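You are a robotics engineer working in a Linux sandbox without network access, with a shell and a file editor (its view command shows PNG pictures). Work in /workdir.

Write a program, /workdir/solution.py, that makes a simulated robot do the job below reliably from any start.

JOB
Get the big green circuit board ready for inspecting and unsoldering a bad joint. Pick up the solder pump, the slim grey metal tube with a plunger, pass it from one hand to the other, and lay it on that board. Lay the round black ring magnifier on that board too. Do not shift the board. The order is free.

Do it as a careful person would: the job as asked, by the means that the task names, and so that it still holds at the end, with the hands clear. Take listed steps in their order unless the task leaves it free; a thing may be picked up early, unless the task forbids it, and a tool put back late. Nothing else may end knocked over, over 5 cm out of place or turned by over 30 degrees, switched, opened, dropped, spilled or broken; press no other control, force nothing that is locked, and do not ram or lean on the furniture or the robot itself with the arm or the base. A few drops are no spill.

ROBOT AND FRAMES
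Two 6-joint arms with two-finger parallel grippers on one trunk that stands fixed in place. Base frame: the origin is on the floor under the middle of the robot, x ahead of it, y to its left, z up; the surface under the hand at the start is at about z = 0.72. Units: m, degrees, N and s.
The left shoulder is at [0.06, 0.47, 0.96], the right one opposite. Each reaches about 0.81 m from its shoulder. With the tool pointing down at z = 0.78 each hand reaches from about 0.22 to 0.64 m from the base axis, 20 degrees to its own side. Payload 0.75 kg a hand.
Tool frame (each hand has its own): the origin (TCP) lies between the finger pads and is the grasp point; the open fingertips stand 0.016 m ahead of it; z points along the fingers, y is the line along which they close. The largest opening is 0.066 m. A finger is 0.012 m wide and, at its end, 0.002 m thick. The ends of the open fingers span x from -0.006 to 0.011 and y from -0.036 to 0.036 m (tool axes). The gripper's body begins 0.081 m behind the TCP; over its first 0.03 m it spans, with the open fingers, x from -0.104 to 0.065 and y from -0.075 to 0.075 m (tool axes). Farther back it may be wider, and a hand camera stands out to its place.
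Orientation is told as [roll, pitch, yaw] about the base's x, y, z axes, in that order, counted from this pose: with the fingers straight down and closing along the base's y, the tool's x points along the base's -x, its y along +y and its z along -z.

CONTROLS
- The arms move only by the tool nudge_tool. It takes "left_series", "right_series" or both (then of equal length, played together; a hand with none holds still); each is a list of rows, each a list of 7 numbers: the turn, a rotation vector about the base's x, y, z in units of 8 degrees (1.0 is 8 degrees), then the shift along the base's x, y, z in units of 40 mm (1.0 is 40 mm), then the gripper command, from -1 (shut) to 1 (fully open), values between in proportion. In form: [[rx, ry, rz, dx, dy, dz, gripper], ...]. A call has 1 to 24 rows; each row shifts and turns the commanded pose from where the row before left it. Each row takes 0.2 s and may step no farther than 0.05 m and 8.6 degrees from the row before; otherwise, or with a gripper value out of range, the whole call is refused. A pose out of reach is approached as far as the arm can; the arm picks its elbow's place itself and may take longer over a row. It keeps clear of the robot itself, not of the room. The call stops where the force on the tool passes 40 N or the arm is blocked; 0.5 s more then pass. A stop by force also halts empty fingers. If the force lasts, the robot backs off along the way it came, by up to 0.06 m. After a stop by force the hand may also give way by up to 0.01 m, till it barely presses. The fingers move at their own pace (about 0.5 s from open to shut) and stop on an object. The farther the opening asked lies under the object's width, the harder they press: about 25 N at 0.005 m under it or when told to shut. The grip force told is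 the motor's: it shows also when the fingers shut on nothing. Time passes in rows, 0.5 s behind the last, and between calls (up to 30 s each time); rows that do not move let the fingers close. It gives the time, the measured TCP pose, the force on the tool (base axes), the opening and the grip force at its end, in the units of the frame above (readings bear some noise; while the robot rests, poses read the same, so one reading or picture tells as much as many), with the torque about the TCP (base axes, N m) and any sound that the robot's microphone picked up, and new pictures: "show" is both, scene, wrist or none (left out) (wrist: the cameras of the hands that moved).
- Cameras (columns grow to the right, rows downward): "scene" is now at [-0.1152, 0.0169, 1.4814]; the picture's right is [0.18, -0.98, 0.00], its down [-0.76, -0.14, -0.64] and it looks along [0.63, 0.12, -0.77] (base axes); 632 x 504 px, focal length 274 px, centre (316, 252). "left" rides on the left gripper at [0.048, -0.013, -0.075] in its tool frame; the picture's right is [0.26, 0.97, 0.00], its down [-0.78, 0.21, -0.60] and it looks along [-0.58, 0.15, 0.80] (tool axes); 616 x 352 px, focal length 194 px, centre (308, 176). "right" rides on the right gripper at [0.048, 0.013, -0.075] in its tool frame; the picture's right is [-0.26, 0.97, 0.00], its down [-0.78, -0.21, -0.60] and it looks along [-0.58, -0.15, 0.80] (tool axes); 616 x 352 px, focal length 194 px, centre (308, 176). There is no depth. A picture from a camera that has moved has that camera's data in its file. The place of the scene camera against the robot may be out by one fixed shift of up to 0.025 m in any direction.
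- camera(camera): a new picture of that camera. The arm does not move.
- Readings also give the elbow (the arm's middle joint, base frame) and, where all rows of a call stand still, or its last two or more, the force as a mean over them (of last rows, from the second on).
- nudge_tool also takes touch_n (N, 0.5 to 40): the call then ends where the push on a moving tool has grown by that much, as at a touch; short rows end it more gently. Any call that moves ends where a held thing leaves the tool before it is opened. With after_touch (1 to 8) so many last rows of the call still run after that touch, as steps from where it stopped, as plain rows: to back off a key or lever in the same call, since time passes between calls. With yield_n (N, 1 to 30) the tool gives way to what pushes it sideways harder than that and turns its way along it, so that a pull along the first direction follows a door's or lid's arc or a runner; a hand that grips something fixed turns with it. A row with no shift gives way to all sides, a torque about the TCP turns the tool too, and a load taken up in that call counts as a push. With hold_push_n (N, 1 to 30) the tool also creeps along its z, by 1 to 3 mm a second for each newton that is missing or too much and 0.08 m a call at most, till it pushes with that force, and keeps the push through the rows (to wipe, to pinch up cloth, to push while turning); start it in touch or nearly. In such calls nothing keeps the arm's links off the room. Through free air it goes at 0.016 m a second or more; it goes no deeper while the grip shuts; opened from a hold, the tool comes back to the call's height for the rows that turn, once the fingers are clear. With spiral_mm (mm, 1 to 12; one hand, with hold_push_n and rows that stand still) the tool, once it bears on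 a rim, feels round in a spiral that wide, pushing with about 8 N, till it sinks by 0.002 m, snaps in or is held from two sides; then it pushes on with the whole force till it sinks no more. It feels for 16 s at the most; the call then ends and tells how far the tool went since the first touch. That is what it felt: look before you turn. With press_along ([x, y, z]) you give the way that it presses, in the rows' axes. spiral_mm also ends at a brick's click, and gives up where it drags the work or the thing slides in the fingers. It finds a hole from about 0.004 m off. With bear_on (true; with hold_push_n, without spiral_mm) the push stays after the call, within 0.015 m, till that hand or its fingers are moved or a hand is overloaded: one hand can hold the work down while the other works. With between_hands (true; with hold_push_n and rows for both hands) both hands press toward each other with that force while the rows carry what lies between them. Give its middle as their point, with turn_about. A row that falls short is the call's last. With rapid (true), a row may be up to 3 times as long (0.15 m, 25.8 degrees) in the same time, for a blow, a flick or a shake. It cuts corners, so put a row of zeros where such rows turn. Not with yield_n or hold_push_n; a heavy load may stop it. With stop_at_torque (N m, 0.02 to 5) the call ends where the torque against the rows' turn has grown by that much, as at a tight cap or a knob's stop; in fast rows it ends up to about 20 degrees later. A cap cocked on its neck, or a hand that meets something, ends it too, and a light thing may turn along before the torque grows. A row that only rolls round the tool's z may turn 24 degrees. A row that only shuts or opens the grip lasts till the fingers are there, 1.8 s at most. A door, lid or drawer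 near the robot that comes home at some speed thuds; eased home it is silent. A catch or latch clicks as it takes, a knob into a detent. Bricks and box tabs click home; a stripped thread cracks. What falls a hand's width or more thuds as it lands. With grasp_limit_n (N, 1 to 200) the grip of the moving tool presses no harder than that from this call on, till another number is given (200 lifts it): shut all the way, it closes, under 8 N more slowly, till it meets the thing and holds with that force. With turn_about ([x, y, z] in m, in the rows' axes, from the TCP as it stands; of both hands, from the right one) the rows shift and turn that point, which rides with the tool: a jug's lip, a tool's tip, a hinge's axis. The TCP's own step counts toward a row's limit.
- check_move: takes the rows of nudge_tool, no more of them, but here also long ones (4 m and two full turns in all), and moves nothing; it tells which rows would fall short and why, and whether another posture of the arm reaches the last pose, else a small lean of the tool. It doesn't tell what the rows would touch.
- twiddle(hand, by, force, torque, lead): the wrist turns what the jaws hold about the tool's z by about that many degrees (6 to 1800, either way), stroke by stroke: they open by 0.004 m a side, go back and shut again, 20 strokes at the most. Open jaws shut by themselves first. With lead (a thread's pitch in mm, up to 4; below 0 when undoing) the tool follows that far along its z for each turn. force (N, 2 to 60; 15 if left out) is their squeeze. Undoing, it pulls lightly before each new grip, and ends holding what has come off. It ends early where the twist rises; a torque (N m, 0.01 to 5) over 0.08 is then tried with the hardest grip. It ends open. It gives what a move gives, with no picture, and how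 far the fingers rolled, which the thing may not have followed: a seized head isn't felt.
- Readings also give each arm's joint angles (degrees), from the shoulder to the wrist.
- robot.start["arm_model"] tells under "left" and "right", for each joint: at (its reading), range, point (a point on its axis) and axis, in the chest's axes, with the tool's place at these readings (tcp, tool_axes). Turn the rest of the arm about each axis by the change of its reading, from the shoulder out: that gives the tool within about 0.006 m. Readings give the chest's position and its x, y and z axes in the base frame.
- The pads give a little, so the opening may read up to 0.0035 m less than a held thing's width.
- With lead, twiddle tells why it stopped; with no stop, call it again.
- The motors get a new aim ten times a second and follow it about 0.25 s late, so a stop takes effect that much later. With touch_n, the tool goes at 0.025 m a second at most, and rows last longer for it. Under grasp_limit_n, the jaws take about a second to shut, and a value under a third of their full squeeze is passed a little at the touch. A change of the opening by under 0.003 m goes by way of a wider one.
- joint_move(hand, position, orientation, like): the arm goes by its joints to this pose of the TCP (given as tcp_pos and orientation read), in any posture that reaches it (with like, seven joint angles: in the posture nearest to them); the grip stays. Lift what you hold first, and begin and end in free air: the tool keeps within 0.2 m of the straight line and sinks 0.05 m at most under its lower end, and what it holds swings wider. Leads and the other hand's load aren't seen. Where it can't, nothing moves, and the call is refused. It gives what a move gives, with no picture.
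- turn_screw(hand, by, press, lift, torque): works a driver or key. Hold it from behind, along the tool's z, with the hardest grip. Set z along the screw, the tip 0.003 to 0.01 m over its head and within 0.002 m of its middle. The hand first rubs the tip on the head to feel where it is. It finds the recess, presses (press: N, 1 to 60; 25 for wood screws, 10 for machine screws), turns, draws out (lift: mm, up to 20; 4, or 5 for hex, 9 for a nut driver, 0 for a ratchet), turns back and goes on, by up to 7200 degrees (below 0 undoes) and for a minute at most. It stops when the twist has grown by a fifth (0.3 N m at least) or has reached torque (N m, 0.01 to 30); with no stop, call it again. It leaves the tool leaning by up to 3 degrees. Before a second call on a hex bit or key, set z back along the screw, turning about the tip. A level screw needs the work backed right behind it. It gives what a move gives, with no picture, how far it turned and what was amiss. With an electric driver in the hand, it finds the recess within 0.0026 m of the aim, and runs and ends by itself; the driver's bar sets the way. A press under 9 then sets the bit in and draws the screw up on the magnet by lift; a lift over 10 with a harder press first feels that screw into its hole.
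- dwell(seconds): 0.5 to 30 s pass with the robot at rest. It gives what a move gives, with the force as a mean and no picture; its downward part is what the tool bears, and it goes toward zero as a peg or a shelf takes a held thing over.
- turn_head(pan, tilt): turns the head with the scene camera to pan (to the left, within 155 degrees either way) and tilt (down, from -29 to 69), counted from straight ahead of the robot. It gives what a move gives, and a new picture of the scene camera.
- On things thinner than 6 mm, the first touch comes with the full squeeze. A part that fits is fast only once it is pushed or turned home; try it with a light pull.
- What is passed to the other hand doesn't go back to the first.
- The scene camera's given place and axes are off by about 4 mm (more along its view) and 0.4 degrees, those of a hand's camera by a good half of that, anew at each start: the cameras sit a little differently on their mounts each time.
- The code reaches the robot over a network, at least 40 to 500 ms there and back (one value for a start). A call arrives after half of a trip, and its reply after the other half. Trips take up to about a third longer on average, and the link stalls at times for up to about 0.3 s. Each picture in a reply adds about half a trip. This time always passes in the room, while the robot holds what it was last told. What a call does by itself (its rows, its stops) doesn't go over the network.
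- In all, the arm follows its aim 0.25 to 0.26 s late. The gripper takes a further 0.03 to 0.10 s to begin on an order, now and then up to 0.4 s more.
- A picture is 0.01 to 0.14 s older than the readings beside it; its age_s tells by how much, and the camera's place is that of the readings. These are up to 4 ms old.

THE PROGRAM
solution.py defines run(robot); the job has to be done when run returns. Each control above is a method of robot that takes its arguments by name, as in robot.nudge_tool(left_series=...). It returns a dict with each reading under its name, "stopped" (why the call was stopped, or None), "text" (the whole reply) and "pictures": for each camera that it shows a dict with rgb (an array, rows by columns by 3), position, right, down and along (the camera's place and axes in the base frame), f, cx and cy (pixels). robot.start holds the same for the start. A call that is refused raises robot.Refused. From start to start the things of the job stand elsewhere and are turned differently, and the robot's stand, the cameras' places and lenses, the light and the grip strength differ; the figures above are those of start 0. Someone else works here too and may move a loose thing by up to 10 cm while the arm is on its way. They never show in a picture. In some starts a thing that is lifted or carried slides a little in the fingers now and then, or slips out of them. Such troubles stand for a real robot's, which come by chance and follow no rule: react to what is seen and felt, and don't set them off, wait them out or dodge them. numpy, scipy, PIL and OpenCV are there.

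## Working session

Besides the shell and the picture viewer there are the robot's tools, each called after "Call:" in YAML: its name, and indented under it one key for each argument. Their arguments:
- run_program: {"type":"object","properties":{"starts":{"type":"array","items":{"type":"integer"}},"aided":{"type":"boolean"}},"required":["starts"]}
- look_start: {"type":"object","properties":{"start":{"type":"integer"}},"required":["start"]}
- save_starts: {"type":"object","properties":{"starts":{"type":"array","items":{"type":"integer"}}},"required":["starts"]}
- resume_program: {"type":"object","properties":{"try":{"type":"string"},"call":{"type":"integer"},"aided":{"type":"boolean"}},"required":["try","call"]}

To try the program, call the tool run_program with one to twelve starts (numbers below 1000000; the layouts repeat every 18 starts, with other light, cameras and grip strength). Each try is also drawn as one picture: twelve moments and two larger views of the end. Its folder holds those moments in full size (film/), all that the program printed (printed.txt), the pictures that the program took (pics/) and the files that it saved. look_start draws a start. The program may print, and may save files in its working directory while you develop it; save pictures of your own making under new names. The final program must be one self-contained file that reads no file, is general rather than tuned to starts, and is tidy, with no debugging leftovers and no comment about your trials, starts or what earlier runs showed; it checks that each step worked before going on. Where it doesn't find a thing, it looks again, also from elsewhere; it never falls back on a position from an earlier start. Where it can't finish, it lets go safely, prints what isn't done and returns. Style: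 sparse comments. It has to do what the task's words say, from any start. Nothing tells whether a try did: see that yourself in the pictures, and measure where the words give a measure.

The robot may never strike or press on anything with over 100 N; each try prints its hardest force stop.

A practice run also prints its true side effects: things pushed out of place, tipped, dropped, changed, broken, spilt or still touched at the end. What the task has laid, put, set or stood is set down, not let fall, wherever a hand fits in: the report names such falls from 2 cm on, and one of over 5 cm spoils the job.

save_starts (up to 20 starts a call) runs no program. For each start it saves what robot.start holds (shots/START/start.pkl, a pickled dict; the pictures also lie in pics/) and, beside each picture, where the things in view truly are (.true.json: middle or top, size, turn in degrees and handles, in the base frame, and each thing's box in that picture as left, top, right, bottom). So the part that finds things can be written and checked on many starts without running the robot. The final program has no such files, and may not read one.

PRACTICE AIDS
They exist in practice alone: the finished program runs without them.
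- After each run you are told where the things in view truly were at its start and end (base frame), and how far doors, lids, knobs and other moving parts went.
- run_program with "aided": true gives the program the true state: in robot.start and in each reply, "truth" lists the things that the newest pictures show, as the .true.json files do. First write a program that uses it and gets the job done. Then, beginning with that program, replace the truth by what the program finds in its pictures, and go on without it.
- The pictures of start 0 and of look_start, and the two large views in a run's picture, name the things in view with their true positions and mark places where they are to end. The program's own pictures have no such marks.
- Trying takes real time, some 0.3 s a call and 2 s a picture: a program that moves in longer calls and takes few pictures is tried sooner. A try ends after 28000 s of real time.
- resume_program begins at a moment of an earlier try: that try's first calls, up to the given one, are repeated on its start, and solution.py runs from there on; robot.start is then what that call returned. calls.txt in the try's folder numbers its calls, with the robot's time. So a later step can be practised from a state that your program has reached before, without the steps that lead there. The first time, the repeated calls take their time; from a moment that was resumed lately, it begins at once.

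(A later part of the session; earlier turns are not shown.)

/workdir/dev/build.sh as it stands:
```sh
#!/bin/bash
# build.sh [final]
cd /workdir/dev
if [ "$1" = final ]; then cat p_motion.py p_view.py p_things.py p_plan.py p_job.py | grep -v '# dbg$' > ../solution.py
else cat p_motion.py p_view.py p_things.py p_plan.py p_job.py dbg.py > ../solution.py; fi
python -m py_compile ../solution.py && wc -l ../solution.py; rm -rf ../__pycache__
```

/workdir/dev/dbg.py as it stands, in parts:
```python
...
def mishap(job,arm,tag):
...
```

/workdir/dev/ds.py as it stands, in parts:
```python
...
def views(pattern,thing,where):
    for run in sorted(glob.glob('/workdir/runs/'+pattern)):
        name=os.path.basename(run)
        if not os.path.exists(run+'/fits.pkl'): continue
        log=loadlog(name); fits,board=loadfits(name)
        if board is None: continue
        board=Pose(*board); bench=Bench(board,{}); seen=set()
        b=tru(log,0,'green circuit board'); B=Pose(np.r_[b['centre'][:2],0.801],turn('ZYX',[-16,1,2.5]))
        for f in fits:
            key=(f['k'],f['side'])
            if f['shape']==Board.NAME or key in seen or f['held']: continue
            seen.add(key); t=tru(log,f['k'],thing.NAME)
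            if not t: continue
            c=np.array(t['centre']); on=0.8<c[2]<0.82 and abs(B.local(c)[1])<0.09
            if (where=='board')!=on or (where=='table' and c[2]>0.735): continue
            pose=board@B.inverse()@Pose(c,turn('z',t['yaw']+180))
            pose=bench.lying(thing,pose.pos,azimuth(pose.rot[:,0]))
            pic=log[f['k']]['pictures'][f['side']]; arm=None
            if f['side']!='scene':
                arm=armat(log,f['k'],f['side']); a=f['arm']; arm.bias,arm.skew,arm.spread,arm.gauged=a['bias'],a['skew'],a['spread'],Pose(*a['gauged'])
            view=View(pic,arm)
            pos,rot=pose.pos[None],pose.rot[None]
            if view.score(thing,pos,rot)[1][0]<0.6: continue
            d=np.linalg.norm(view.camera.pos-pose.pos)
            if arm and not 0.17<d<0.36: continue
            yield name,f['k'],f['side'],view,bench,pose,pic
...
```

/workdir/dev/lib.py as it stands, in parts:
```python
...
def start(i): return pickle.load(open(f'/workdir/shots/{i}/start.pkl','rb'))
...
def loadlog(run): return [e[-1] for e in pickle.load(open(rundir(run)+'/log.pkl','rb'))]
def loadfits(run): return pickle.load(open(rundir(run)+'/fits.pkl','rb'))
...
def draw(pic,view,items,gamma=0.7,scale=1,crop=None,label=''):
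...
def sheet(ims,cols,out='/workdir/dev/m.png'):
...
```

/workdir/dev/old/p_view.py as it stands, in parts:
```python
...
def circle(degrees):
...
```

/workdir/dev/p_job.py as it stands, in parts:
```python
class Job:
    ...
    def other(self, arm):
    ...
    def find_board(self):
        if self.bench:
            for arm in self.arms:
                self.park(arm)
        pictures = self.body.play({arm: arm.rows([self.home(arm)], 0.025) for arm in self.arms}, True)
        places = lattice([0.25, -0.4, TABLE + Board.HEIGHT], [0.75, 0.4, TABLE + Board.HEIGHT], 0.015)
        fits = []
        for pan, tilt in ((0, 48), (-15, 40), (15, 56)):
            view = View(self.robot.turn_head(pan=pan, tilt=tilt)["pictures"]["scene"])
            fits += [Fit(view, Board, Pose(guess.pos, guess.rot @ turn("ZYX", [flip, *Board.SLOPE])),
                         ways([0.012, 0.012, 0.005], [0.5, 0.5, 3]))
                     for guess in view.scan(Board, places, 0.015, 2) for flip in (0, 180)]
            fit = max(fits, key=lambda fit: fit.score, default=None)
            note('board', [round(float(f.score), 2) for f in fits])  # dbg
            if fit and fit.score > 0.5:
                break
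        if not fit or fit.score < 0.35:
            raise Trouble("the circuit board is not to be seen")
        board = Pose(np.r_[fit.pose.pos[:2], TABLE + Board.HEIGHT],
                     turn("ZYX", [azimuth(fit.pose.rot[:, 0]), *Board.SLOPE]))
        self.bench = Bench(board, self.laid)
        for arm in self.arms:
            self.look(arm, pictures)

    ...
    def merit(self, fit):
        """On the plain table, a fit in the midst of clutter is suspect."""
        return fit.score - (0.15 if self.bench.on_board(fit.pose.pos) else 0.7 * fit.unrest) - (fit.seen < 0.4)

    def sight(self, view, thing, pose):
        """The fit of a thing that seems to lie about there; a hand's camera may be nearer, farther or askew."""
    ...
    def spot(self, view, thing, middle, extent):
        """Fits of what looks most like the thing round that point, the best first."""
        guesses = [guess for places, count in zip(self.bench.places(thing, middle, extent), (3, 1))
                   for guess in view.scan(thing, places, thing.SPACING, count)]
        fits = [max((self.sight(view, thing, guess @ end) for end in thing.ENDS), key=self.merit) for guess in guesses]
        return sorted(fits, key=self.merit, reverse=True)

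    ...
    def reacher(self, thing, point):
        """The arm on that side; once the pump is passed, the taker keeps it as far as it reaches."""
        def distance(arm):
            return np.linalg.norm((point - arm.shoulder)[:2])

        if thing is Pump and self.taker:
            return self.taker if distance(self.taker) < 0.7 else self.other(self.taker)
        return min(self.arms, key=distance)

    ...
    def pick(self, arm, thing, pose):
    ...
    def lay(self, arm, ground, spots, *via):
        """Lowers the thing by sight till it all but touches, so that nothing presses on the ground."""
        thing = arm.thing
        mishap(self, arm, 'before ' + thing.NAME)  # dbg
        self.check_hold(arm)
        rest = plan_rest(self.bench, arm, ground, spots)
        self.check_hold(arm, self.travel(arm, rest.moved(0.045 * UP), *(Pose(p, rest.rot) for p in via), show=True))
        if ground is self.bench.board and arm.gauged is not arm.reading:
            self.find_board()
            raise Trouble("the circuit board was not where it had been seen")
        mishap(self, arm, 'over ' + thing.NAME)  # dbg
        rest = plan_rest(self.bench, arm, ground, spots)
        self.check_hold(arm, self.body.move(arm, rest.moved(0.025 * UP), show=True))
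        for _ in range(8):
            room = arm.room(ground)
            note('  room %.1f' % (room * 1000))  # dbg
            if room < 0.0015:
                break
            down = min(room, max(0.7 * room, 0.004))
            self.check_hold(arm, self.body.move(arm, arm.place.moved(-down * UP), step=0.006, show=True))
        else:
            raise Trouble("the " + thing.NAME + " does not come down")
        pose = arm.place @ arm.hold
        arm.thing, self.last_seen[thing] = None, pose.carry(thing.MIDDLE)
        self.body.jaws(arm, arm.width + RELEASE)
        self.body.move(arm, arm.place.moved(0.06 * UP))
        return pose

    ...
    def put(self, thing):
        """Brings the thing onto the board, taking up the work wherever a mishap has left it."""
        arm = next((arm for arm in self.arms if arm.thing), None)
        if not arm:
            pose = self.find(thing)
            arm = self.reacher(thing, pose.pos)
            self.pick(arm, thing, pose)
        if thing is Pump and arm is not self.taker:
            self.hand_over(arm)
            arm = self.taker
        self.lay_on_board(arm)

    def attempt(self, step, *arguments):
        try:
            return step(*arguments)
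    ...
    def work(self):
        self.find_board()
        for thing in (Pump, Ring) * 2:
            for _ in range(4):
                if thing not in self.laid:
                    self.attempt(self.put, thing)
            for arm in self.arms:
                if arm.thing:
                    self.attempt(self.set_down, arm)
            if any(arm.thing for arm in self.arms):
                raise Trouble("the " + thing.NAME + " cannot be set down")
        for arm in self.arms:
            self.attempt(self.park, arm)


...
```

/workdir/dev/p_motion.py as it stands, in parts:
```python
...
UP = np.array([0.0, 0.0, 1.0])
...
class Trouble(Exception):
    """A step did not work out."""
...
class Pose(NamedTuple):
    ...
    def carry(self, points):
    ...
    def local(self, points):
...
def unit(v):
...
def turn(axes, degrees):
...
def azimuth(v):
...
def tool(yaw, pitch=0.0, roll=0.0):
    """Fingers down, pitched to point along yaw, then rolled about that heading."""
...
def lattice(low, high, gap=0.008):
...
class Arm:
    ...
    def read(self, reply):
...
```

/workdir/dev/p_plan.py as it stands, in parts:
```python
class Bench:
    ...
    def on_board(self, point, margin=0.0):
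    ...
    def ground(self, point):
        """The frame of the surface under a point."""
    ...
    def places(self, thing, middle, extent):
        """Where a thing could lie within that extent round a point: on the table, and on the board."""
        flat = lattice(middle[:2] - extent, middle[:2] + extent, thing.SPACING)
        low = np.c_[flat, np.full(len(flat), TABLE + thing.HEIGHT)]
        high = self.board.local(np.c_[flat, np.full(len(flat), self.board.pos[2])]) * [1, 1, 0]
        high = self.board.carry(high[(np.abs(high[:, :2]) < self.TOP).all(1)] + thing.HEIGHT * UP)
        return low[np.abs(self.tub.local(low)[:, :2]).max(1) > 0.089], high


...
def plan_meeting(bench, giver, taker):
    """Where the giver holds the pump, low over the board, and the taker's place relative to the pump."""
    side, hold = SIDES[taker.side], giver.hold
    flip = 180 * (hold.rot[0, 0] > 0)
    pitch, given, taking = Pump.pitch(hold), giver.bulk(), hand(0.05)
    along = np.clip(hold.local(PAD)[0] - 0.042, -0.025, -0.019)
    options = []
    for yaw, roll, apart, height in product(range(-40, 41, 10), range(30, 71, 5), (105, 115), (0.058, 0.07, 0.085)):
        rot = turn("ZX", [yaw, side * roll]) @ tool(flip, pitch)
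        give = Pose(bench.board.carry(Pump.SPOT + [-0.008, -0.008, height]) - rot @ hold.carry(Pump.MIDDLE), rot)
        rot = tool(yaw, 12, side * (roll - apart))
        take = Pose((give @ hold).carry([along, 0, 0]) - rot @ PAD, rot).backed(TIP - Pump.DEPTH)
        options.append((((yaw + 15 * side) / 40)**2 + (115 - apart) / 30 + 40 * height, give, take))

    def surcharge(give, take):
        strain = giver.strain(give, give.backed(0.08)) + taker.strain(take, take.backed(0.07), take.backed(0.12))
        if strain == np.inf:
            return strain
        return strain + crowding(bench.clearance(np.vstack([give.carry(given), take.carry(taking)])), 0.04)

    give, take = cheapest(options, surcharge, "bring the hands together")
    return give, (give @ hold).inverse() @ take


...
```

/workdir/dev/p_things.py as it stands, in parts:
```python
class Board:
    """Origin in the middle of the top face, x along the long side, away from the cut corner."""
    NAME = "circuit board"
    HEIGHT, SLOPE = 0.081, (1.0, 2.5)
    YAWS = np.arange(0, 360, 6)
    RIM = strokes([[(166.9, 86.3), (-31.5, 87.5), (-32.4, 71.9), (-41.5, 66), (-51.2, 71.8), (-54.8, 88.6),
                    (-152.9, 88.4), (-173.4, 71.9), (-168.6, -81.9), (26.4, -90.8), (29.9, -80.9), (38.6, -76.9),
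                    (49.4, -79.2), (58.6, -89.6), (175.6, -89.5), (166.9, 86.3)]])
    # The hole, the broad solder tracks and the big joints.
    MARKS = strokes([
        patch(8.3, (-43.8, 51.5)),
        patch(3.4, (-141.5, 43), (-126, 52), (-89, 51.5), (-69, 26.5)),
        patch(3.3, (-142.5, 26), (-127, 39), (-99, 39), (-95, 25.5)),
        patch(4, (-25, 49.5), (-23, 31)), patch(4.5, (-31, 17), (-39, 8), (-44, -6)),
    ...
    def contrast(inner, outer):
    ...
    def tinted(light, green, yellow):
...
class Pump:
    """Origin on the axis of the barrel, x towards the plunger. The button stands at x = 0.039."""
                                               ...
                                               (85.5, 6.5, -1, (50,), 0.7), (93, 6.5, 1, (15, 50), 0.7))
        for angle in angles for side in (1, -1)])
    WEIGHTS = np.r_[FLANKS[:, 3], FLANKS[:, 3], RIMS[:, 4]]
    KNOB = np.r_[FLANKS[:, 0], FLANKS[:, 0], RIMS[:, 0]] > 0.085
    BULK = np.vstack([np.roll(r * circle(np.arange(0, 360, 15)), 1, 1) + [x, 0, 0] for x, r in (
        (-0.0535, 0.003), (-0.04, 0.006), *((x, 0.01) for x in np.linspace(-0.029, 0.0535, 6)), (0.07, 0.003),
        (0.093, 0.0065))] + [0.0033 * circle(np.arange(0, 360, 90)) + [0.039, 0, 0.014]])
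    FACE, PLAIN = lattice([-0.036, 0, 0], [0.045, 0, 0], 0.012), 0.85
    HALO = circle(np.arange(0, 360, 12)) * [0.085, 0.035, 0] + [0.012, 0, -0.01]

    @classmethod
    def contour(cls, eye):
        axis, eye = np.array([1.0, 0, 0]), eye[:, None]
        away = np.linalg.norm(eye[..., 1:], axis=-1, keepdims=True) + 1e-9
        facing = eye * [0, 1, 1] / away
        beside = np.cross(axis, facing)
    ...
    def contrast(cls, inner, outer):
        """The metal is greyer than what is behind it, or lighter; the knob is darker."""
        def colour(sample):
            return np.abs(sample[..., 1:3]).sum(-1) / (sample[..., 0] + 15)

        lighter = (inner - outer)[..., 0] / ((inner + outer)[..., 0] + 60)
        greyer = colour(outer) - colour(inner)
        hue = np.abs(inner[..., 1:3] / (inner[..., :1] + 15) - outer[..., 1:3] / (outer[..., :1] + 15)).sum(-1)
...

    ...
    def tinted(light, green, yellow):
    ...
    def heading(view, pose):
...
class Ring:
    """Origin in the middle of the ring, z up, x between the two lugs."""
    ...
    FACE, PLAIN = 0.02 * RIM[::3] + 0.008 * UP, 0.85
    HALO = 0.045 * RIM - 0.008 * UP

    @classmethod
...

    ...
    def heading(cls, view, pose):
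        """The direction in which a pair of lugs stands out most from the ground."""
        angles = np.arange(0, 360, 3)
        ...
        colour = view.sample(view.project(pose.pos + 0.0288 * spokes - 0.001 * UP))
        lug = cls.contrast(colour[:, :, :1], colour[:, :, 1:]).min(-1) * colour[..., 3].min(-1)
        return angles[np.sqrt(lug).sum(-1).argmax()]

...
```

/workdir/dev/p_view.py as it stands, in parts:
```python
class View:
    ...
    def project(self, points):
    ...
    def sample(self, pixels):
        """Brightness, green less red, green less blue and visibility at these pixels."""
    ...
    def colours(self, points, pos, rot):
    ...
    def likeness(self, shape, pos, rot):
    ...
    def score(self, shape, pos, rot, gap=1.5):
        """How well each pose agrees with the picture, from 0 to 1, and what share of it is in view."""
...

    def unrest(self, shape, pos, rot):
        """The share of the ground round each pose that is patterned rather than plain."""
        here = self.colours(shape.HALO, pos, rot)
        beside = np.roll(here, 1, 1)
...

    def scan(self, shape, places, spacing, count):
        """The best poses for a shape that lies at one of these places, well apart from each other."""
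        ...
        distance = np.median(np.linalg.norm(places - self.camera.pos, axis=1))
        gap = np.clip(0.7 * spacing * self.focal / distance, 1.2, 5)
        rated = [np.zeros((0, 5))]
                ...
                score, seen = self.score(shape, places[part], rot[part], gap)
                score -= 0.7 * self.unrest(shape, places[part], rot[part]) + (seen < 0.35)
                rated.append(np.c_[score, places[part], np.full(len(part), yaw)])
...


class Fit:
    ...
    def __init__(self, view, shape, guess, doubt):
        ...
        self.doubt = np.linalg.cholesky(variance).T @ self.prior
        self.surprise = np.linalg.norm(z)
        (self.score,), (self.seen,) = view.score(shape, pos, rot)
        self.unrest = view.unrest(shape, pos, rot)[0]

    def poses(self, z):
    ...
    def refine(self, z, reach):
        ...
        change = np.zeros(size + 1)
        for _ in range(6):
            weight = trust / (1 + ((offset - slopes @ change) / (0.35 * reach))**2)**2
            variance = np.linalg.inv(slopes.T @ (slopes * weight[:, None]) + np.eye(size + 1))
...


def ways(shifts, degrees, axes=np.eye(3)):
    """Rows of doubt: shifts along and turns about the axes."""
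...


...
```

```bash
cd /workdir/dev; cat > ob2.py <<'E'
from ds import *
FACE3=np.vstack([lattice([-0.026,y,0],[0.05,y,0],0.008)[::s] for y,s in ((-0.0055,1),(0,-1),(0.0055,1))])
def rough(view,pos,rot,pts=FACE3):
    here=view.colours(pts,pos,rot); beside=np.roll(here,1,1)
    step=np.abs(here-beside)[...,:3].sum(-1)/(0.15*(here+beside)[...,0]+4)
    seen=np.minimum(here[...,3],beside[...,3])>0.99
    l,g,y,s=np.moveaxis(here,-1,0)
    return ((seen*step**2/(step**2+1)).sum(-1)+1)/(seen.sum(-1)+2), ((Pump.tinted(l,g,y)*s).sum(-1)+.5)/(s.sum(-1)+.5)
class R: pass
out=[]
V=[v for v in views('01*',Pump,'board') if v[3].camera.pos[2]>0.92 and v[2]!='scene'][int(sys.argv[1])::2]
for name,k,side,view,bench,pose,pic in V:
    r=R(); r.start=start(0); r.log=[0]; r.fits=[]; job=Job(r); job.bench=bench
    places=bench.places(Pump,pose.pos,0.16)[1]; places=places[view.sample(view.project(places))[:,3]>0.5]
    d=np.median(np.linalg.norm(places-view.camera.pos,axis=1)); gap=np.clip(0.7*0.007*view.focal/d,1.2,5); rated=[]
    for yaw in Pump.YAWS:
        rot=np.tile(turn('z',yaw),(len(places),1,1)); lk=view.likeness(Pump,places,rot); f=np.flatnonzero(lk>0.75)
        if not len(f): continue
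        sc,seen=view.score(Pump,places[f],rot[f],gap); ro,t3=rough(view,places[f],rot[f])
        rated.append(np.c_[sc-.7*ro+.3*t3+.15*seen-(seen<.35),places[f],np.full(len(f),yaw)])
    rated=np.vstack(rated); best=[]
    while len(best)<4 and len(rated):
        top=rated[rated[:,0].argmax()]; best.append(Pose(top[1:4],turn('z',top[4]))); rated=rated[np.linalg.norm(rated[:,1:4]-top[1:4],axis=1)>0.04]
    for rank,g in enumerate(best):
        for end in Pump.ENDS:
            f=job.sight(view,Pump,g@end); ro,t3=rough(view,f.pose.pos[None],f.pose.rot[None])
            e=np.linalg.norm((f.pose.carry(Pump.MIDDLE)-pose.carry(Pump.MIDDLE))[:2]); dy=abs((azimuth(f.pose.rot[:,0])-azimuth(pose.rot[:,0])+180)%360-180)
            # flank yellowness
            xs=np.linspace(-.022,.046,9); eye=f.pose.local(view.camera.pos); b=unit(np.cross([1,0,0],eye*[0,1,1]))
            Y=lambda off:(lambda c:(c[:,2]/(c[:,0]+15),c[:,3]))(view.colours(xs[:,None]*[1,0,0]+off*b,f.pose.pos[None],f.pose.rot[None])[0])
            st=[]
            for s in (1,-1):
                (yo,so),(yi,si)=Y(s*.014),Y(s*.005); w=so*si; st.append((np.clip(yo-yi,-.1,.25)*w).sum()/(w.sum()+.5))
            out.append((name,k,rank,e,dy,f.score,f.seen,f.unrest,ro[0],t3[0],min(st),max(st),*bench.board.local(f.pose.carry(Pump.MIDDLE))[:2]))
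pickle.dump(out,open('/tmp/ob2_%s.pkl'%sys.argv[1],'wb'))
E
time (python ob2.py 0 & python ob2.py 1; wait); cat > ob3.py <<'E'
import pickle,numpy as np
from itertools import groupby
out=pickle.load(open('/tmp/ob2_0.pkl','rb'))+pickle.load(open('/tmp/ob2_1.pkl','rb'))
G=[(key,np.array([o[2:] for o in g])) for key,g in groupby(out,key=lambda o:o[:2])]
def ev(f,label,show=False):
    T,F,FL=[],[],[]
    for key,A in G:
        rank,e,dy,sc,seen,un,ro,t3,lo,hi,u,v=A.T; m=f(sc,seen,ro,t3,lo,hi)-(seen<.4); t=(e<.012)&(dy<15); far=(e>.025)|((dy>25)&(dy<155)); fl=(e<.025)&(dy>155)
        T.append(m[t].max(initial=-1)); F.append(m[far].max(initial=-1)); FL.append(m[fl].max(initial=-1))
        if show and T[-1]<max(F[-1],FL[-1])+.03: i=np.argmax(np.where(t,m,-9)); j=np.argmax(np.where(far|fl,m,-9)); print(key,np.round(A[i,:10],2),np.round(A[j],2))
    T,F,FL=map(np.array,(T,F,FL))
    print(label,'found',(T>-1).sum(),'first',(T>F).sum(),'not flipped',(T>FL).sum(),'of',len(T),'true p5,25,50',np.round(np.percentile(T[T>-1],[5,25,50]),2),'false p50,90,100',np.round(np.percentile(F,[50,90,100]),2))
np.set_printoptions(suppress=True,linewidth=200)
ev(lambda sc,seen,ro,t3,lo,hi:sc-.15,'now')
ev(lambda sc,seen,ro,t3,lo,hi:sc-.7*ro,'ro')
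ev(lambda sc,seen,ro,t3,lo,hi:sc-.4*ro-.4*(1-t3),'ro t3')
ev(lambda sc,seen,ro,t3,lo,hi:sc-.4*ro-.4*(1-t3)-.15*(1-seen),'ro t3 seen',True)
ev(lambda sc,seen,ro,t3,lo,hi:sc-.4*ro+(lo+hi)/2,'ro flank')
ev(lambda sc,seen,ro,t3,lo,hi:sc-.4*ro+lo,'ro lo')
ev(lambda sc,seen,ro,t3,lo,hi:sc+lo,'lo')
ev(lambda sc,seen,ro,t3,lo,hi:sc+(lo+hi),'flank')
E
python ob3.py
```

```text
now found 71 first 70 not flipped 70 of 72 true p5,25,50 [0.39 0.44 0.46] false p50,90,100 [0.3  0.38 0.46]
ro found 71 first 70 not flipped 71 of 72 true p5,25,50 [0.48 0.52 0.54] false p50,90,100 [0.29 0.38 0.54]
ro t3 found 71 first 71 not flipped 70 of 72 true p5,25,50 [0.5  0.55 0.57] false p50,90,100 [0.34 0.43 0.54]
('012_start48', 207) [0.   0.01 1.27 0.53 0.86 0.64 0.1  1.   0.11 0.21] [  0.     0.01 172.34   0.54   0.77   0.59   0.13   1.     0.15   0.24  -0.06  -0.02]
('012_start48', 85) [0.   0.01 2.77 0.47 0.64 0.51 0.2  0.97 0.02 0.11] [ 3.    0.1   2.2   0.44  1.    0.38  0.11  1.    0.08  0.09 -0.06  0.1 ]
ro t3 seen found 71 first 71 not flipped 71 of 72 true p5,25,50 [0.46 0.54 0.57] false p50,90,100 [0.3  0.39 0.49]
ro flank found 71 first 70 not flipped 70 of 72 true p5,25,50 [0.66 0.7  0.73] false p50,90,100 [0.51 0.62 0.75]
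ro lo found 71 first 69 not flipped 69 of 72 true p5,25,50 [0.6  0.65 0.68] false p50,90,100 [0.48 0.6  0.74]
lo found 71 first 67 not flipped 68 of 72 true p5,25,50 [0.64 0.69 0.71] false p50,90,100 [0.58 0.7  0.78]
flank found 71 first 66 not flipped 69 of 72 true p5,25,50 [0.85 0.89 0.92] false p50,90,100 [0.78 0.9  1.01]
real	1m12.503s
user	2m22.571s
sys	0m1.010s
```

```bash
cd /workdir/dev; cat > ed.py <<'E'
def sub(f,a,b,n=1):
    f='/workdir/dev/'+f; s=open(f).read(); assert s.count(a)>=1,(f,a); open(f,'w').write(s.replace(a,b) if n==0 else s.replace(a,b,n))
E
python - <<'E'
from ed import sub
sub('p_view.py','''    def unrest(self, shape, pos, rot):
        """The share of the ground round each pose that is patterned rather than plain."""
        here = self.colours(shape.HALO, pos, rot)''','''    def unrest(self, loop, pos, rot):
        """The share of a loop of points that looks patterned rather than plain, in each pose."""
        here = self.colours(loop, pos, rot)''')
sub('p_view.py','def scan(self, shape, places, spacing, count):','def scan(self, shape, places, plain, count):')
sub('p_view.py','0.7 * spacing * self.focal','0.7 * shape.SPACING * self.focal')
sub('p_view.py','score -= 0.7 * self.unrest(shape, places[part], rot[part]) + (seen < 0.35)','score += 0.15 * seen - 0.7 * self.unrest(plain, places[part], rot[part]) - (seen < 0.35)')
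sub('p_view.py','''        self.surprise = np.linalg.norm(z)
''','''        self.surprise = np.linalg.norm(z)  # dbg
''')
sub('p_view.py','''        self.unrest = view.unrest(shape, pos, rot)[0]
''','''        self.unrest = view.unrest(shape.CORE if pos[0, 2] > 0.78 and shape is not Board else shape.HALO, pos, rot)[0]  # dbg
''')
sub('p_things.py','    YAWS = np.arange(0, 360, 6)\n','    YAWS, SPACING = np.arange(0, 360, 6), 0.015\n')
sub('p_things.py','''    HALO = circle(np.arange(0, 360, 12)) * [0.085, 0.035, 0] + [0.012, 0, -0.01]
''','''    HALO = circle(np.arange(0, 360, 12)) * [0.085, 0.035, 0] + [0.012, 0, -0.01]
    CORE = np.vstack([lattice([-0.026, y, 0], [0.05, y, 0])[::way] for y, way in ((-0.0055, 1), (0, -1), (0.0055, 1))])
''')
sub('p_things.py','''    HALO = 0.045 * RIM - 0.008 * UP
''','''    HALO, CORE = 0.045 * RIM - 0.008 * UP, 0.0208 * RIM + 0.008 * UP
''')
sub('p_job.py','TABLE + Board.HEIGHT], 0.015)','TABLE + Board.HEIGHT], Board.SPACING)')
sub('p_job.py','view.scan(Board, places, 0.015, 2)','view.scan(Board, places, Board.HALO, 2)')
sub('p_job.py','''        """On the plain table, a fit in the midst of clutter is suspect."""
        return fit.score - (0.15 if self.bench.on_board(fit.pose.pos) else 0.7 * fit.unrest) - (fit.seen < 0.4)
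''','''        """On the plain table, clutter round a fit makes it suspect; on the patterned board, a pattern within it."""
        plain = fit.shape.CORE if self.bench.on_board(fit.pose.pos) else fit.shape.HALO
        unrest = fit.view.unrest(plain, fit.pose.pos[None], fit.pose.rot[None])[0]
        return fit.score - 0.7 * unrest - (fit.seen < 0.4)
''')
sub('p_job.py','''        guesses = [guess for places, count in zip(self.bench.places(thing, middle, extent), (3, 1))
                   for guess in view.scan(thing, places, thing.SPACING, count)]
''','''        table, board = self.bench.places(thing, middle, extent)
        guesses = view.scan(thing, table, thing.HALO, 3) + view.scan(thing, board, thing.CORE, 3 if view.arm else 0)
''')
sub('p_plan.py','high[(np.abs(high[:, :2]) < self.TOP).all(1)]','high[(np.abs(high[:, :2]) < self.TOP - 0.005).all(1)]')
E
cat > sp.py <<'E'
# whole spot test: sp.py pump|ring board|table GLOB part
from ds import *
class R: pass
thing={'pump':Pump,'ring':Ring}[sys.argv[1]]
V=[v for v in views(sys.argv[3],thing,sys.argv[2]) if v[3].camera.pos[2]>0.9 and v[2]!='scene' and np.linalg.norm(v[3].camera.pos-v[5].pos)>0.19]
V=V[::max(1,len(V)//int(sys.argv[4]))]; T=[];F=[];H=[]
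for name,k,side,view,bench,pose,pic in V:
    r=R(); r.start=start(0); r.log=[0]; r.fits=[]; job=Job(r); job.bench=bench
    fits=job.spot(view,thing,pose.pos,0.16); e=[np.linalg.norm((f.pose.carry(thing.MIDDLE)-pose.carry(thing.MIDDLE))[:2]) for f in fits]
    t=[f for f,x in zip(fits,e) if x<.025]; T.append(job.merit(t[0]) if t else -1); F.append(max([job.merit(f) for f,x in zip(fits,e) if x>=.025],default=-1))
    dy=(thing.heading(view,t[0].pose)-azimuth(pose.rot[:,0])+(22 if thing is Ring else 0)+180)%360-180 if t else 999; H.append(abs(dy))
    if T[-1]<max(F[-1],thing.SURE)+.03 or abs(dy)>15: print(name,k,side,'true %.2f false %.2f dyaw %.0f'%(T[-1],F[-1],dy),'score %.2f seen %.2f'%(t[0].score,t[0].seen) if t else '',np.round(fits[0].pose.pos*1000))
print(sys.argv[1:3],len(T),'true p0,10,50',np.round(np.percentile(T,[0,10,50]),2),'false p50,90,100',np.round(np.percentile(F,[50,90,100]),2),'yaw ok',(np.array(H)<15).sum())
E
time (python sp.py pump board '01*' 40 > /tmp/a.txt & python sp.py ring board '01*' 40 > /tmp/b.txt; wait); cat /tmp/a.txt /tmp/b.txt
```

```text
012_start48 85 right true 0.34 false 0.29 dyaw -3 score 0.47 seen 0.64 [445. -38. 813.]
012_start48 102 right true 0.45 false 0.25 dyaw -6 score 0.63 seen 0.53 [447. -56. 812.]
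012_start48 184 left true 0.37 false 0.22 dyaw 8 score 0.48 seen 0.65 [453. -61. 810.]
012_start48 218 left true 0.37 false 0.28 dyaw 8 score 0.49 seen 0.63 [452. -63. 808.]
['pump', 'board'] 71 true p0,10,50 [0.34 0.48 0.54] false p50,90,100 [0.28 0.37 0.43] yaw ok 71
010_start36 51 left true 0.77 false 0.36 dyaw -104 score 0.83 seen 1.00 [408.  21. 811.]
012_start47 138 right true 0.76 false 0.31 dyaw -122 score 0.81 seen 1.00 [350. -52. 814.]
012_start47 155 right true 0.74 false 0.33 dyaw 64 score 0.81 seen 0.72 [351. -52. 815.]
012_start47 224 left true 0.75 false 0.22 dyaw 121 score 0.81 seen 0.67 [350. -52. 809.]
012_start47 230 right true 0.75 false 0.38 dyaw 64 score 0.81 seen 0.69 [351. -52. 815.]
012_start47 232 right true 0.75 false 0.28 dyaw 118 score 0.80 seen 0.95 [352. -51. 811.]
012_start48 85 right true 0.75 false 0.32 dyaw 171 score 0.81 seen 1.00 [363. -31. 817.]
012_start48 102 right true 0.75 false 0.37 dyaw -117 score 0.79 seen 1.00 [378. -25. 810.]
012_start48 151 left true 0.76 false 0.31 dyaw 108 score 0.81 seen 1.00 [377. -26. 811.]
012_start48 184 left true 0.77 false 0.38 dyaw 108 score 0.82 seen 1.00 [377. -26. 811.]
['ring', 'board'] 27 true p0,10,50 [0.72 0.74 0.76] false p50,90,100 [0.35 0.38 0.4 ] yaw ok 17
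real	3m52.151s
user	4m11.357s
sys	0m1.574s
```

```bash
cd /workdir/dev; cat > lug.py <<'E'
from ds import *
class R: pass
D=[]
for where in ('board','table'):
  V=[v for v in views('01*',Ring,where) if v[3].camera.pos[2]>0.88 and v[2]!='scene' and np.linalg.norm(v[3].camera.pos-v[5].pos)>0.19]
  for name,k,side,view,bench,pose,pic in V[::1 if where=='board' else 2]:
    r=R(); r.start=start(0); r.log=[0]; r.fits=[]; job=Job(r); job.bench=bench
    f=job.sight(view,Ring,pose)
    if f.score<.6 or f.seen<.9: continue
    angles=np.arange(0,360,3); spokes=circle(angles[:,None,None]+Ring.LUGS[:,None]+[0,-14,14])
    colour=view.sample(view.project(f.pose.pos+0.0288*spokes-0.001*UP)); own=view.sample(view.project(f.pose.carry(Ring.CORE)))
    D.append((where,name,k,azimuth(pose.rot[:,0])-22,colour,own))
pickle.dump(D,open('/tmp/lug.pkl','wb'))
E
python lug.py; cat > lug2.py <<'E'
from lib import *
D=pickle.load(open('/tmp/lug.pkl','rb')); angles=np.arange(0,360,3)
def ev(f,label):
    out={}
    for where,name,k,yaw,colour,own in D:
        v=f(colour,own); err=np.abs((angles-yaw+180)%360-180); out.setdefault(where,[]).append(v[err<12].max()/v[err>25].max())
    print(label,*['%s %d/%d min %.2f p10 %.2f med %.2f'%(w,(np.array(m)>1).sum(),len(m),min(m),np.percentile(m,10),np.median(m)) for w,m in out.items()])
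def base(colour): return Ring.contrast(colour[:,:,:1],colour[:,:,1:]).min(-1)*colour[...,3].min(-1)
ev(lambda c,o:np.sqrt(base(c)).sum(-1),'now')
for s in (1,2,3,5):
    ev(lambda c,o:np.sqrt(base(c)/(1+(Ring.contrast(c[:,:,0],np.median(o,0))/s)**2)).sum(-1),'sim %g'%s)
E
python lug2.py
```

```text
now board 16/23 min 0.82 p10 0.93 med 1.06 table 10/12 min 0.92 p10 0.94 med 1.19
sim 1 board 22/23 min 0.68 p10 1.30 med 1.60 table 11/12 min 0.68 p10 1.13 med 1.39
sim 2 board 22/23 min 0.83 p10 1.35 med 1.50 table 11/12 min 0.94 p10 1.08 med 1.35
sim 3 board 22/23 min 0.88 p10 1.28 med 1.41 table 11/12 min 0.93 p10 1.05 med 1.38
sim 5 board 22/23 min 0.93 p10 1.12 med 1.30 table 11/12 min 0.93 p10 1.02 med 1.31
```

```bash
cd /workdir/dev; cat >> lug2.py <<'E'
import ds
ims=[]
for where,name,k,yaw,colour,own in D:
    v=np.sqrt(base(colour)/(1+(Ring.contrast(colour[:,:,0],np.median(own,0))/2)**2)).sum(-1); err=np.abs((angles-yaw+180)%360-180); m=v[err<12].max()/v[err>25].max()
    if m<1.25:
        fits,_=loadfits(name); log=loadlog(name); f=max([f for f in fits if f['k']==k and f['shape']!=Board.NAME],key=lambda f:f['score']); print(where,name,k,round(m,2),round(yaw),angles[v.argmax()])
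        for v in ds.views(name,Ring,where):
            if v[1]==k:
                view,pose,pic=v[3],v[5],v[6]; o=draw(pic,view,[],gamma=.6,scale=4,crop=(pose.pos,320),label='%s %d %.2f'%(name[-2:],k,m)); ims.append(o)
sheet(ims,5)
E
python lug2.py | tail -n +6
```

```text
board 012_start48 85 0.83 27 273
board 012_start48 102 1.21 -198 162
table 010_start36 32 1.21 117 117
table 011_start44 41 0.94 122 240
table 012_start47 48 1.17 156 159
table 012_start47 90 1.07 156 159
```

View /workdir/dev/m.png

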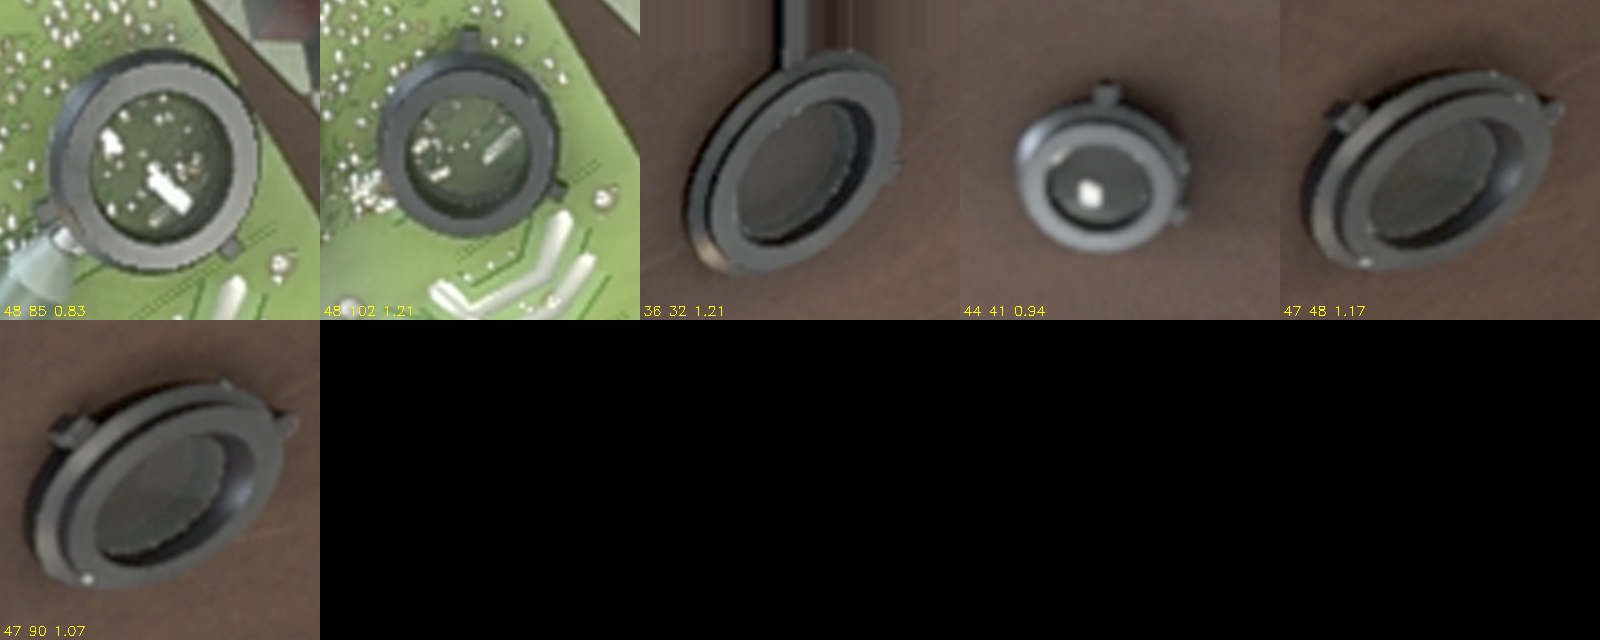

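```bash
cd /workdir/dev; sed -i 's/v\[3\].camera.pos\[2\]>0.88 and v\[2\]!=.scene. and np.linalg.norm(v\[3\].camera.pos-v\[5\].pos)>0.19/v[3].camera.pos[2]>0.85 and v[2]!="scene"/; s/V\[::1 if where==.board. else 2\]/V/' lug.py; sed -i 's/0.17<d<0.36/0.14<d<0.36/' ds.py; sed -i "s/D.append((where,/d=np.linalg.norm(view.camera.pos-pose.pos); D.append((where+('N' if d<.19 else 'F' if d<.27 else 'X'),/" lug.py; python lug.py; head -9 lug2.py > /tmp/l.py; cat >> /tmp/l.py <<'E'
def grey(c): return np.abs(c[...,1:3]).sum(-1)/(c[...,0]+15)
for a in (0.15,0.3):
  for L in (90,130):
    ev(lambda c,o:np.sqrt(base(c)/(1+(grey(c[:,:,0])/a)**2+(c[:,:,0,0]/L)**4)).sum(-1),'grey %g %g'%(a,L))
ev(lambda c,o:np.sqrt(base(c)*(.1+Ring.tinted(*np.moveaxis(c[:,:,0,:3],-1,0))*(c[:,:,0,0]<130))).sum(-1),'tinted')
ev(lambda c,o:np.sqrt(base(c)*np.maximum(grey(c[:,:,1:]).mean(-1)-grey(c[:,:,0]),0.02)).sum(-1),'greyer')
ev(lambda c,o:np.sqrt(base(c)*np.maximum(grey(c[:,:,1:]).min(-1)-grey(c[:,:,0]),0.02)/(1+(c[:,:,0,0]/130)**4)).sum(-1),'greyer dark')
ev(lambda c,o:np.sqrt(np.maximum(grey(c[:,:,1:]).min(-1)-grey(c[:,:,0]),0.0)*c[...,3].min(-1)/(1+(c[:,:,0,0]/130)**4)).sum(-1),'only greyer dark')
E
cp /tmp/l.py lug3.py; python lug3.py | sed 's/ p10 [0-9.]*//g'
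```

```text
now boardF 16/23 min 0.82 med 1.06 boardN 5/6 min 0.94 med 1.08 tableX 7/8 min 0.93 med 1.11 tableF 15/16 min 0.92 med 1.39 tableN 9/13 min 0.68 med 1.04
grey 0.15 90 boardF 22/23 min 0.95 med 1.50 boardN 6/6 min 1.12 med 1.27 tableX 8/8 min 1.13 med 1.21 tableF 15/16 min 0.96 med 1.48 tableN 10/13 min 0.83 med 1.18
grey 0.15 130 boardF 22/23 min 0.88 med 1.52 boardN 6/6 min 1.08 med 1.22 tableX 8/8 min 1.15 med 1.21 tableF 15/16 min 0.96 med 1.51 tableN 10/13 min 0.84 med 1.19
grey 0.3 90 boardF 23/23 min 1.08 med 1.41 boardN 6/6 min 1.18 med 1.23 tableX 8/8 min 1.05 med 1.14 tableF 15/16 min 0.94 med 1.40 tableN 11/13 min 0.74 med 1.13
grey 0.3 130 boardF 22/23 min 0.98 med 1.35 boardN 6/6 min 1.13 med 1.22 tableX 8/8 min 1.06 med 1.15 tableF 15/16 min 0.93 med 1.43 tableN 11/13 min 0.75 med 1.15
tinted boardF 19/23 min 0.93 med 1.21 boardN 6/6 min 1.10 med 1.18 tableX 8/8 min 1.01 med 1.13 tableF 15/16 min 0.92 med 1.43 tableN 10/13 min 0.91 med 1.20
greyer boardF 20/23 min 0.86 med 1.27 boardN 5/6 min 0.99 med 1.25 tableX 8/8 min 1.06 med 1.33 tableF 16/16 min 1.08 med 1.50 tableN 8/13 min 0.78 med 1.05
greyer dark boardF 20/23 min 0.85 med 1.41 boardN 6/6 min 1.07 med 1.37 tableX 6/8 min 0.89 med 1.16 tableF 16/16 min 1.06 med 1.37 tableN 8/13 min 0.76 med 1.04
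only greyer dark boardF 18/23 min 0.72 med 1.26 boardN 5/6 min 0.96 med 1.22 tableX 8/8 min 1.37 med 1.44 tableF 13/16 min 0.68 med 1.58 tableN 4/13 min 0.41 med 0.86
```

```bash
cd /workdir/dev; python - <<'E'
from ed import sub
sub('p_things.py','''        """The direction in which a pair of lugs stands out most from the ground."""''','''        """The direction in which a pair of dark grey lugs stands out most from the ground."""''')
sub('p_things.py','''        lug = cls.contrast(colour[:, :, :1], colour[:, :, 1:]).min(-1) * colour[..., 3].min(-1)
        return angles[np.sqrt(lug).sum(-1).argmax()]''','''        lug, beside = colour[:, :, :1], colour[:, :, 1:]
        unlike = 1 + (saturation(lug) / 0.3)**2 + (lug[..., 0] / 90)**4
        return angles[np.sqrt((cls.contrast(lug, beside) / unlike).min(-1) * colour[..., 3].min(-1)).sum(-1).argmax()]''')
sub('p_things.py','''        def colour(sample):
            return np.abs(sample[..., 1:3]).sum(-1) / (sample[..., 0] + 15)

''','')
sub('p_things.py','greyer = colour(outer) - colour(inner)','greyer = saturation(outer) - saturation(inner)')
sub('p_view.py','''def ways(shifts''','''def saturation(sample):
    return np.abs(sample[..., 1:3]).sum(-1) / (sample[..., 0] + 15)


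def ways(shifts''')
sub('p_job.py','''        if thing is Pump and self.taker:
            return self.taker if distance(self.taker) < 0.7 else self.other(self.taker)
        return min(self.arms, key=distance)''','''        if thing is Pump and self.taker and (distance(self.taker) < 0.7 or self.bench.on_board(point)):
            return self.taker
        return min(self.arms, key=distance)''')
sub('p_job.py','''            arm = self.reacher(thing, pose.pos)
            self.pick(arm, thing, pose)
''','''            arm = self.reacher(thing, pose.pos)
            try:
                self.pick(arm, thing, pose)
            except Unplanned:
                if thing is Pump and not self.taker or not self.bench.on_board(pose.carry(thing.MIDDLE), 0.015):
                    raise
                self.laid[thing] = pose
                return
''')
sub('p_job.py','''        if ground is self.bench.board and arm.gauged is not arm.reading:
            self.find_board()''','''        if strayed():
            self.find_board()''')
sub('p_job.py','''        thing = arm.thing
        mishap(self, arm, 'before''','''        def strayed():
            return ground is self.bench.board and arm.gauged is not arm.reading

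        thing = arm.thing
        mishap(self, arm, 'before''')
sub('p_job.py','''            room = arm.room(ground)
''','''            if strayed():
                raise Trouble("the circuit board gives way")
            room = arm.room(ground)
''')
sub('p_job.py','for _ in range(4):\n                if thing not in','for _ in range(6):\n                if thing not in')
sub('p_plan.py','''    for yaw, roll, apart, height in product(range(-40, 41, 10), range(30, 71, 5), (105, 115), (0.058, 0.07, 0.085)):
        rot = turn("ZX", [yaw, side * roll]) @ tool(flip, pitch)
        give = Pose(bench.board.carry(Pump.SPOT + [-0.008, -0.008, height]) - rot @ hold.carry(Pump.MIDDLE), rot)
''','''    for yaw, roll, apart, (across, height) in product(range(-40, 41, 10), range(30, 71, 5), (105, 115),
                                                      product((0, 0.02), (0.058, 0.07, 0.085))):
        rot = turn("ZX", [yaw, side * roll]) @ tool(flip, pitch)
        give = Pose(bench.board.carry([-0.056, side * across, height]) - rot @ hold.carry(Pump.MIDDLE), rot)
''')
sub('p_plan.py','+ (115 - apart) / 30 + 40 * height, give','+ (115 - apart) / 30 + 40 * height + 25 * across, give')
E
cat t.py; time python t.py | tail -40
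```

```text
from lib import *
print(len(hand(0.04)))
for i in range(18):
    s=start(i); T=truth(i); c=np.array(T['green circuit board']['centre'])
    bench=Bench(Pose(np.r_[c[:2],0.801],turn('ZYX',[-16,1,2.5])),{})
    L,R=Arm('left',s),Arm('right',s)
    import io,contextlib
    out=[]; t0=time.time(); NOTES.clear()
    def ang(rot):
        e=Rot.from_matrix(rot@TOOL_DOWN).as_euler('ZXY',degrees=True); return '(%4.0f p%3.0f r%3.0f)'%(e[0],-e[2],e[1])
    buf=io.StringIO()
    with contextlib.redirect_stdout(buf):
      for arm,thing in ((R,Pump),(L,Ring)):
        t=T[thing.NAME]; pose=bench.lying(thing,np.array(t['centre']),t['yaw']+(180 if thing is Pump else 158))
        try:
            plan_look(bench,arm,pose.pos)
            g=plan_grip(bench,arm,thing,pose); place=pose@g
            out.append(ang(g.rot if thing is Pump else place.rot)+' c%.0f sl%.0f'%(1000*bench.clearance(place.carry(hand(thing.OPENING))),arm.slack(place)))
            arm.reading=place; arm.thing=thing; arm.hold=g.inverse()
            out.append('out %.0f'%(1000*np.linalg.norm(plan_way_out(bench,arm))))
            if thing is Pump:
                give,grip=plan_meeting(bench,R,L); take=give@R.hold@grip
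                out.append('meet'+ang(take.rot)+'z%.3f'%take.pos[2]); L.thing=Pump; L.hold=grip.inverse(); arm=L
            spots=[(0,thing.SPOT)]+[(0.5+40*np.linalg.norm(spot-thing.SPOT),spot) for spot in Board.BORNE]
            rest=plan_rest(bench,arm,bench.board,spots); p=rest@arm.hold
            out.append('lay'+ang(bench.board.rot.T@rest.rot)+str(np.round(bench.board.local(p.carry(thing.MIDDLE))*1000).astype(int)))
            bench.laid[thing]=p; L.thing=None
        except Trouble as e: out.append(str(e))
    print(i,*out,'|',*[l.split()[-1] for l in NOTES],'t%.1f'%(time.time()-t0))
824
0 (  -0 p -0 r  0) c118 sl16 out 0 meet( -20 p 12 r-50)z0.877 lay( -29 p 12 r  0)[-48  27  10] ( -58 p 18 r -0) c36 sl16 out 0 lay( -26 p 18 r  0)[-127  -12    8] | 2.80 0.00 0.00 2.82 0.34 2.80 0.16 0.00 0.66 t0.2
1 (  -0 p-12 r 24) c12 sl16 out 15 meet( -20 p 12 r-50)z0.877 lay( -39 p 12 r  0)[-48  27  10] ( 112 p 18 r  0) c100 sl15 out 0 lay( -37 p 18 r  0)[-127  -12    8] | 2.80 4.92 0.42 2.82 0.00 2.80 0.01 0.01 0.14 t0.3
2 (  -0 p -0 r -6) c34 sl12 out 0 meet( -20 p 12 r-50)z0.877 lay( -32 p 12 r  0)[-48  27  10] (  87 p 18 r  0) c77 sl27 out 0 lay( -30 p 18 r  0)[-127  -12    8] | 2.80 0.26 0.13 2.82 0.00 2.80 0.00 0.00 0.39 t0.2
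3 (  -0 p -0 r  0) c156 sl28 out 0 meet( -20 p 12 r-50)z0.877 lay( -35 p 12 r  0)[-48  27  10] ( -87 p 18 r  0) c56 sl17 out 0 lay( -33 p 18 r  0)[-127  -12    8] | 2.80 0.00 0.00 2.82 0.49 2.80 0.00 0.00 0.27 t0.2
4 (  -0 p 24 r  0) c20 sl19 out 75 meet( -30 p 12 r-55)z0.876 lay( -35 p 12 r  0)[-48  27  10] ( -87 p 21 r  0) c59 sl8 out 0 lay( -32 p 21 r  0)[-127  -12    8] | 2.80 1.07 1.50 3.16 0.37 2.80 0.72 0.49 0.28 t0.3
5 (  -0 p -6 r -6) c182 sl15 out 0 meet( -20 p 12 r-50)z0.877 lay( -35 p 12 r  0)[-48  27  10] (-133 p 18 r  0) c27 sl21 out 0 lay( -33 p 18 r  0)[-127  -12    8] | 2.80 0.18 0.01 2.82 0.52 2.80 0.02 0.00 0.23 t0.2
6 (  -0 p -0 r 12) c23 sl19 out 0 meet( -20 p 12 r-50)z0.877 lay( -41 p 15 r  0)[-48  27  12] ( -95 p 18 r  0) c79 sl16 out 0 lay( -39 p 18 r -0)[-127  -12    8] | 2.80 0.55 0.00 2.82 1.18 2.80 0.00 0.00 0.44 t0.2
7 (  -0 p -6 r  6) c134 sl18 out 0 meet( -20 p 12 r-50)z0.877 lay( -41 p 15 r  0)[-48  27  12] (  40 p 18 r  0) c109 sl24 out 0 lay( -39 p 18 r  0)[-127  -12    8] | 2.80 0.18 0.00 2.82 1.20 2.80 0.02 0.00 0.43 t0.2
8 (  -0 p -0 r -6) c125 sl11 out 0 meet( -20 p 12 r-50)z0.877 lay( -29 p 12 r  0)[-48  27  10] (-131 p 18 r  0) c208 sl18 out 0 lay( -26 p 18 r  0)[-127  -12    8] | 2.80 0.35 0.23 2.82 0.34 2.80 0.00 0.00 0.66 t0.2
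9 (  -0 p -6 r  0) c23 sl15 out 0 meet( -20 p 12 r-50)z0.877 lay( -39 p 12 r  0)[-48  27  10] ( -83 p 18 r  0) c51 sl16 out 0 lay( -37 p 18 r  0)[-127  -12    8] | 2.80 0.12 0.01 2.82 0.00 2.80 0.02 0.00 0.13 t0.2
10 (  -0 p  6 r 24) c16 sl14 out 15 meet( -10 p 12 r-45)z0.865 lay( -35 p 12 r  0)[-48  27  10] (  89 p 18 r  0) c84 sl21 out 0 lay( -33 p 18 r  0)[-127  -12    8] | 2.80 3.47 0.30 2.78 0.45 2.80 0.00 0.00 0.26 t0.3
11 (  -0 p -0 r  0) c137 sl24 out 0 meet( -20 p 12 r-50)z0.877 lay( -35 p 12 r  0)[-48  27  10] (  68 p 18 r  0) c218 sl26 out 0 lay( -33 p 18 r  0)[-127  -12    8] | 2.80 0.00 0.00 2.82 0.49 2.80 0.00 0.00 0.27 t0.2
12 ( 180 p -0 r  0) c116 sl21 out 0 meet( -20 p 12 r-50)z0.877 lay( -35 p 12 r  0)[-48  27  10] (  43 p 18 r  0) c113 sl22 out 0 lay( -33 p 18 r  0)[-127  -12    8] | 2.80 0.45 0.00 2.82 0.48 2.80 0.00 0.00 0.27 t0.2
13 (  -0 p -0 r  0) c136 sl20 out 0 meet( -10 p 12 r-50)z0.877 lay( -39 p 12 r  0)[-85  40  10] ( -62 p 18 r  0) c50 sl15 out 0 lay( -35 p 21 r  0)[-127  -12    9] | 2.80 0.00 0.00 2.82 2.73 2.80 0.03 0.01 3.18 t0.2
14 (  -0 p -0 r  0) c38 sl20 out 0 meet( -10 p 12 r-50)z0.877 lay( -33 p 12 r  0)[-85  40  10] (  25 p 18 r  0) c201 sl17 out 0 lay( -41 p 21 r  0)[-135  -35    9] | 2.80 0.00 0.00 2.82 2.35 2.80 0.00 0.00 2.33 t0.2
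15 (  -0 p -6 r  0) c52 sl14 out 0 meet( -20 p 12 r-50)z0.877 lay( -32 p 12 r  0)[-48  27  10] (   9 p 18 r  0) c52 sl19 out 0 lay( -30 p 18 r  0)[-127  -12    8] | 2.80 0.11 0.04 2.82 0.00 2.80 0.00 0.00 0.46 t0.2
16 (  -0 p -0 r  0) c172 sl27 out 0 meet( -20 p 12 r-50)z0.877 lay( -35 p 12 r -0)[-48  27  10] ( -65 p 18 r  0) c29 sl13 out 0 lay( -33 p 18 r  0)[-127  -12    8] | 2.80 0.00 0.00 2.82 0.48 2.80 0.06 0.06 0.27 t0.2
17 (  -0 p -0 r  0) c136 sl25 out 0 meet( -20 p 12 r-50)z0.877 lay( -35 p 12 r  0)[-48  27  10] (-134 p 18 r  0) c195 sl26 out 0 lay( -33 p 18 r  0)[-127  -12    8] | 2.80 0.00 0.00 2.82 0.48 2.80 0.00 0.00 0.27 t0.2
real	0m4.460s
user	0m4.595s
sys	0m0.050s
```

```bash
cd /workdir/dev; sed -i 's/^MISHAPS=.*/MISHAPS=["meet","before solder pump","over ring magnifier"]/' dbg.py; ./build.sh
```

```text
1221 ../solution.py
```

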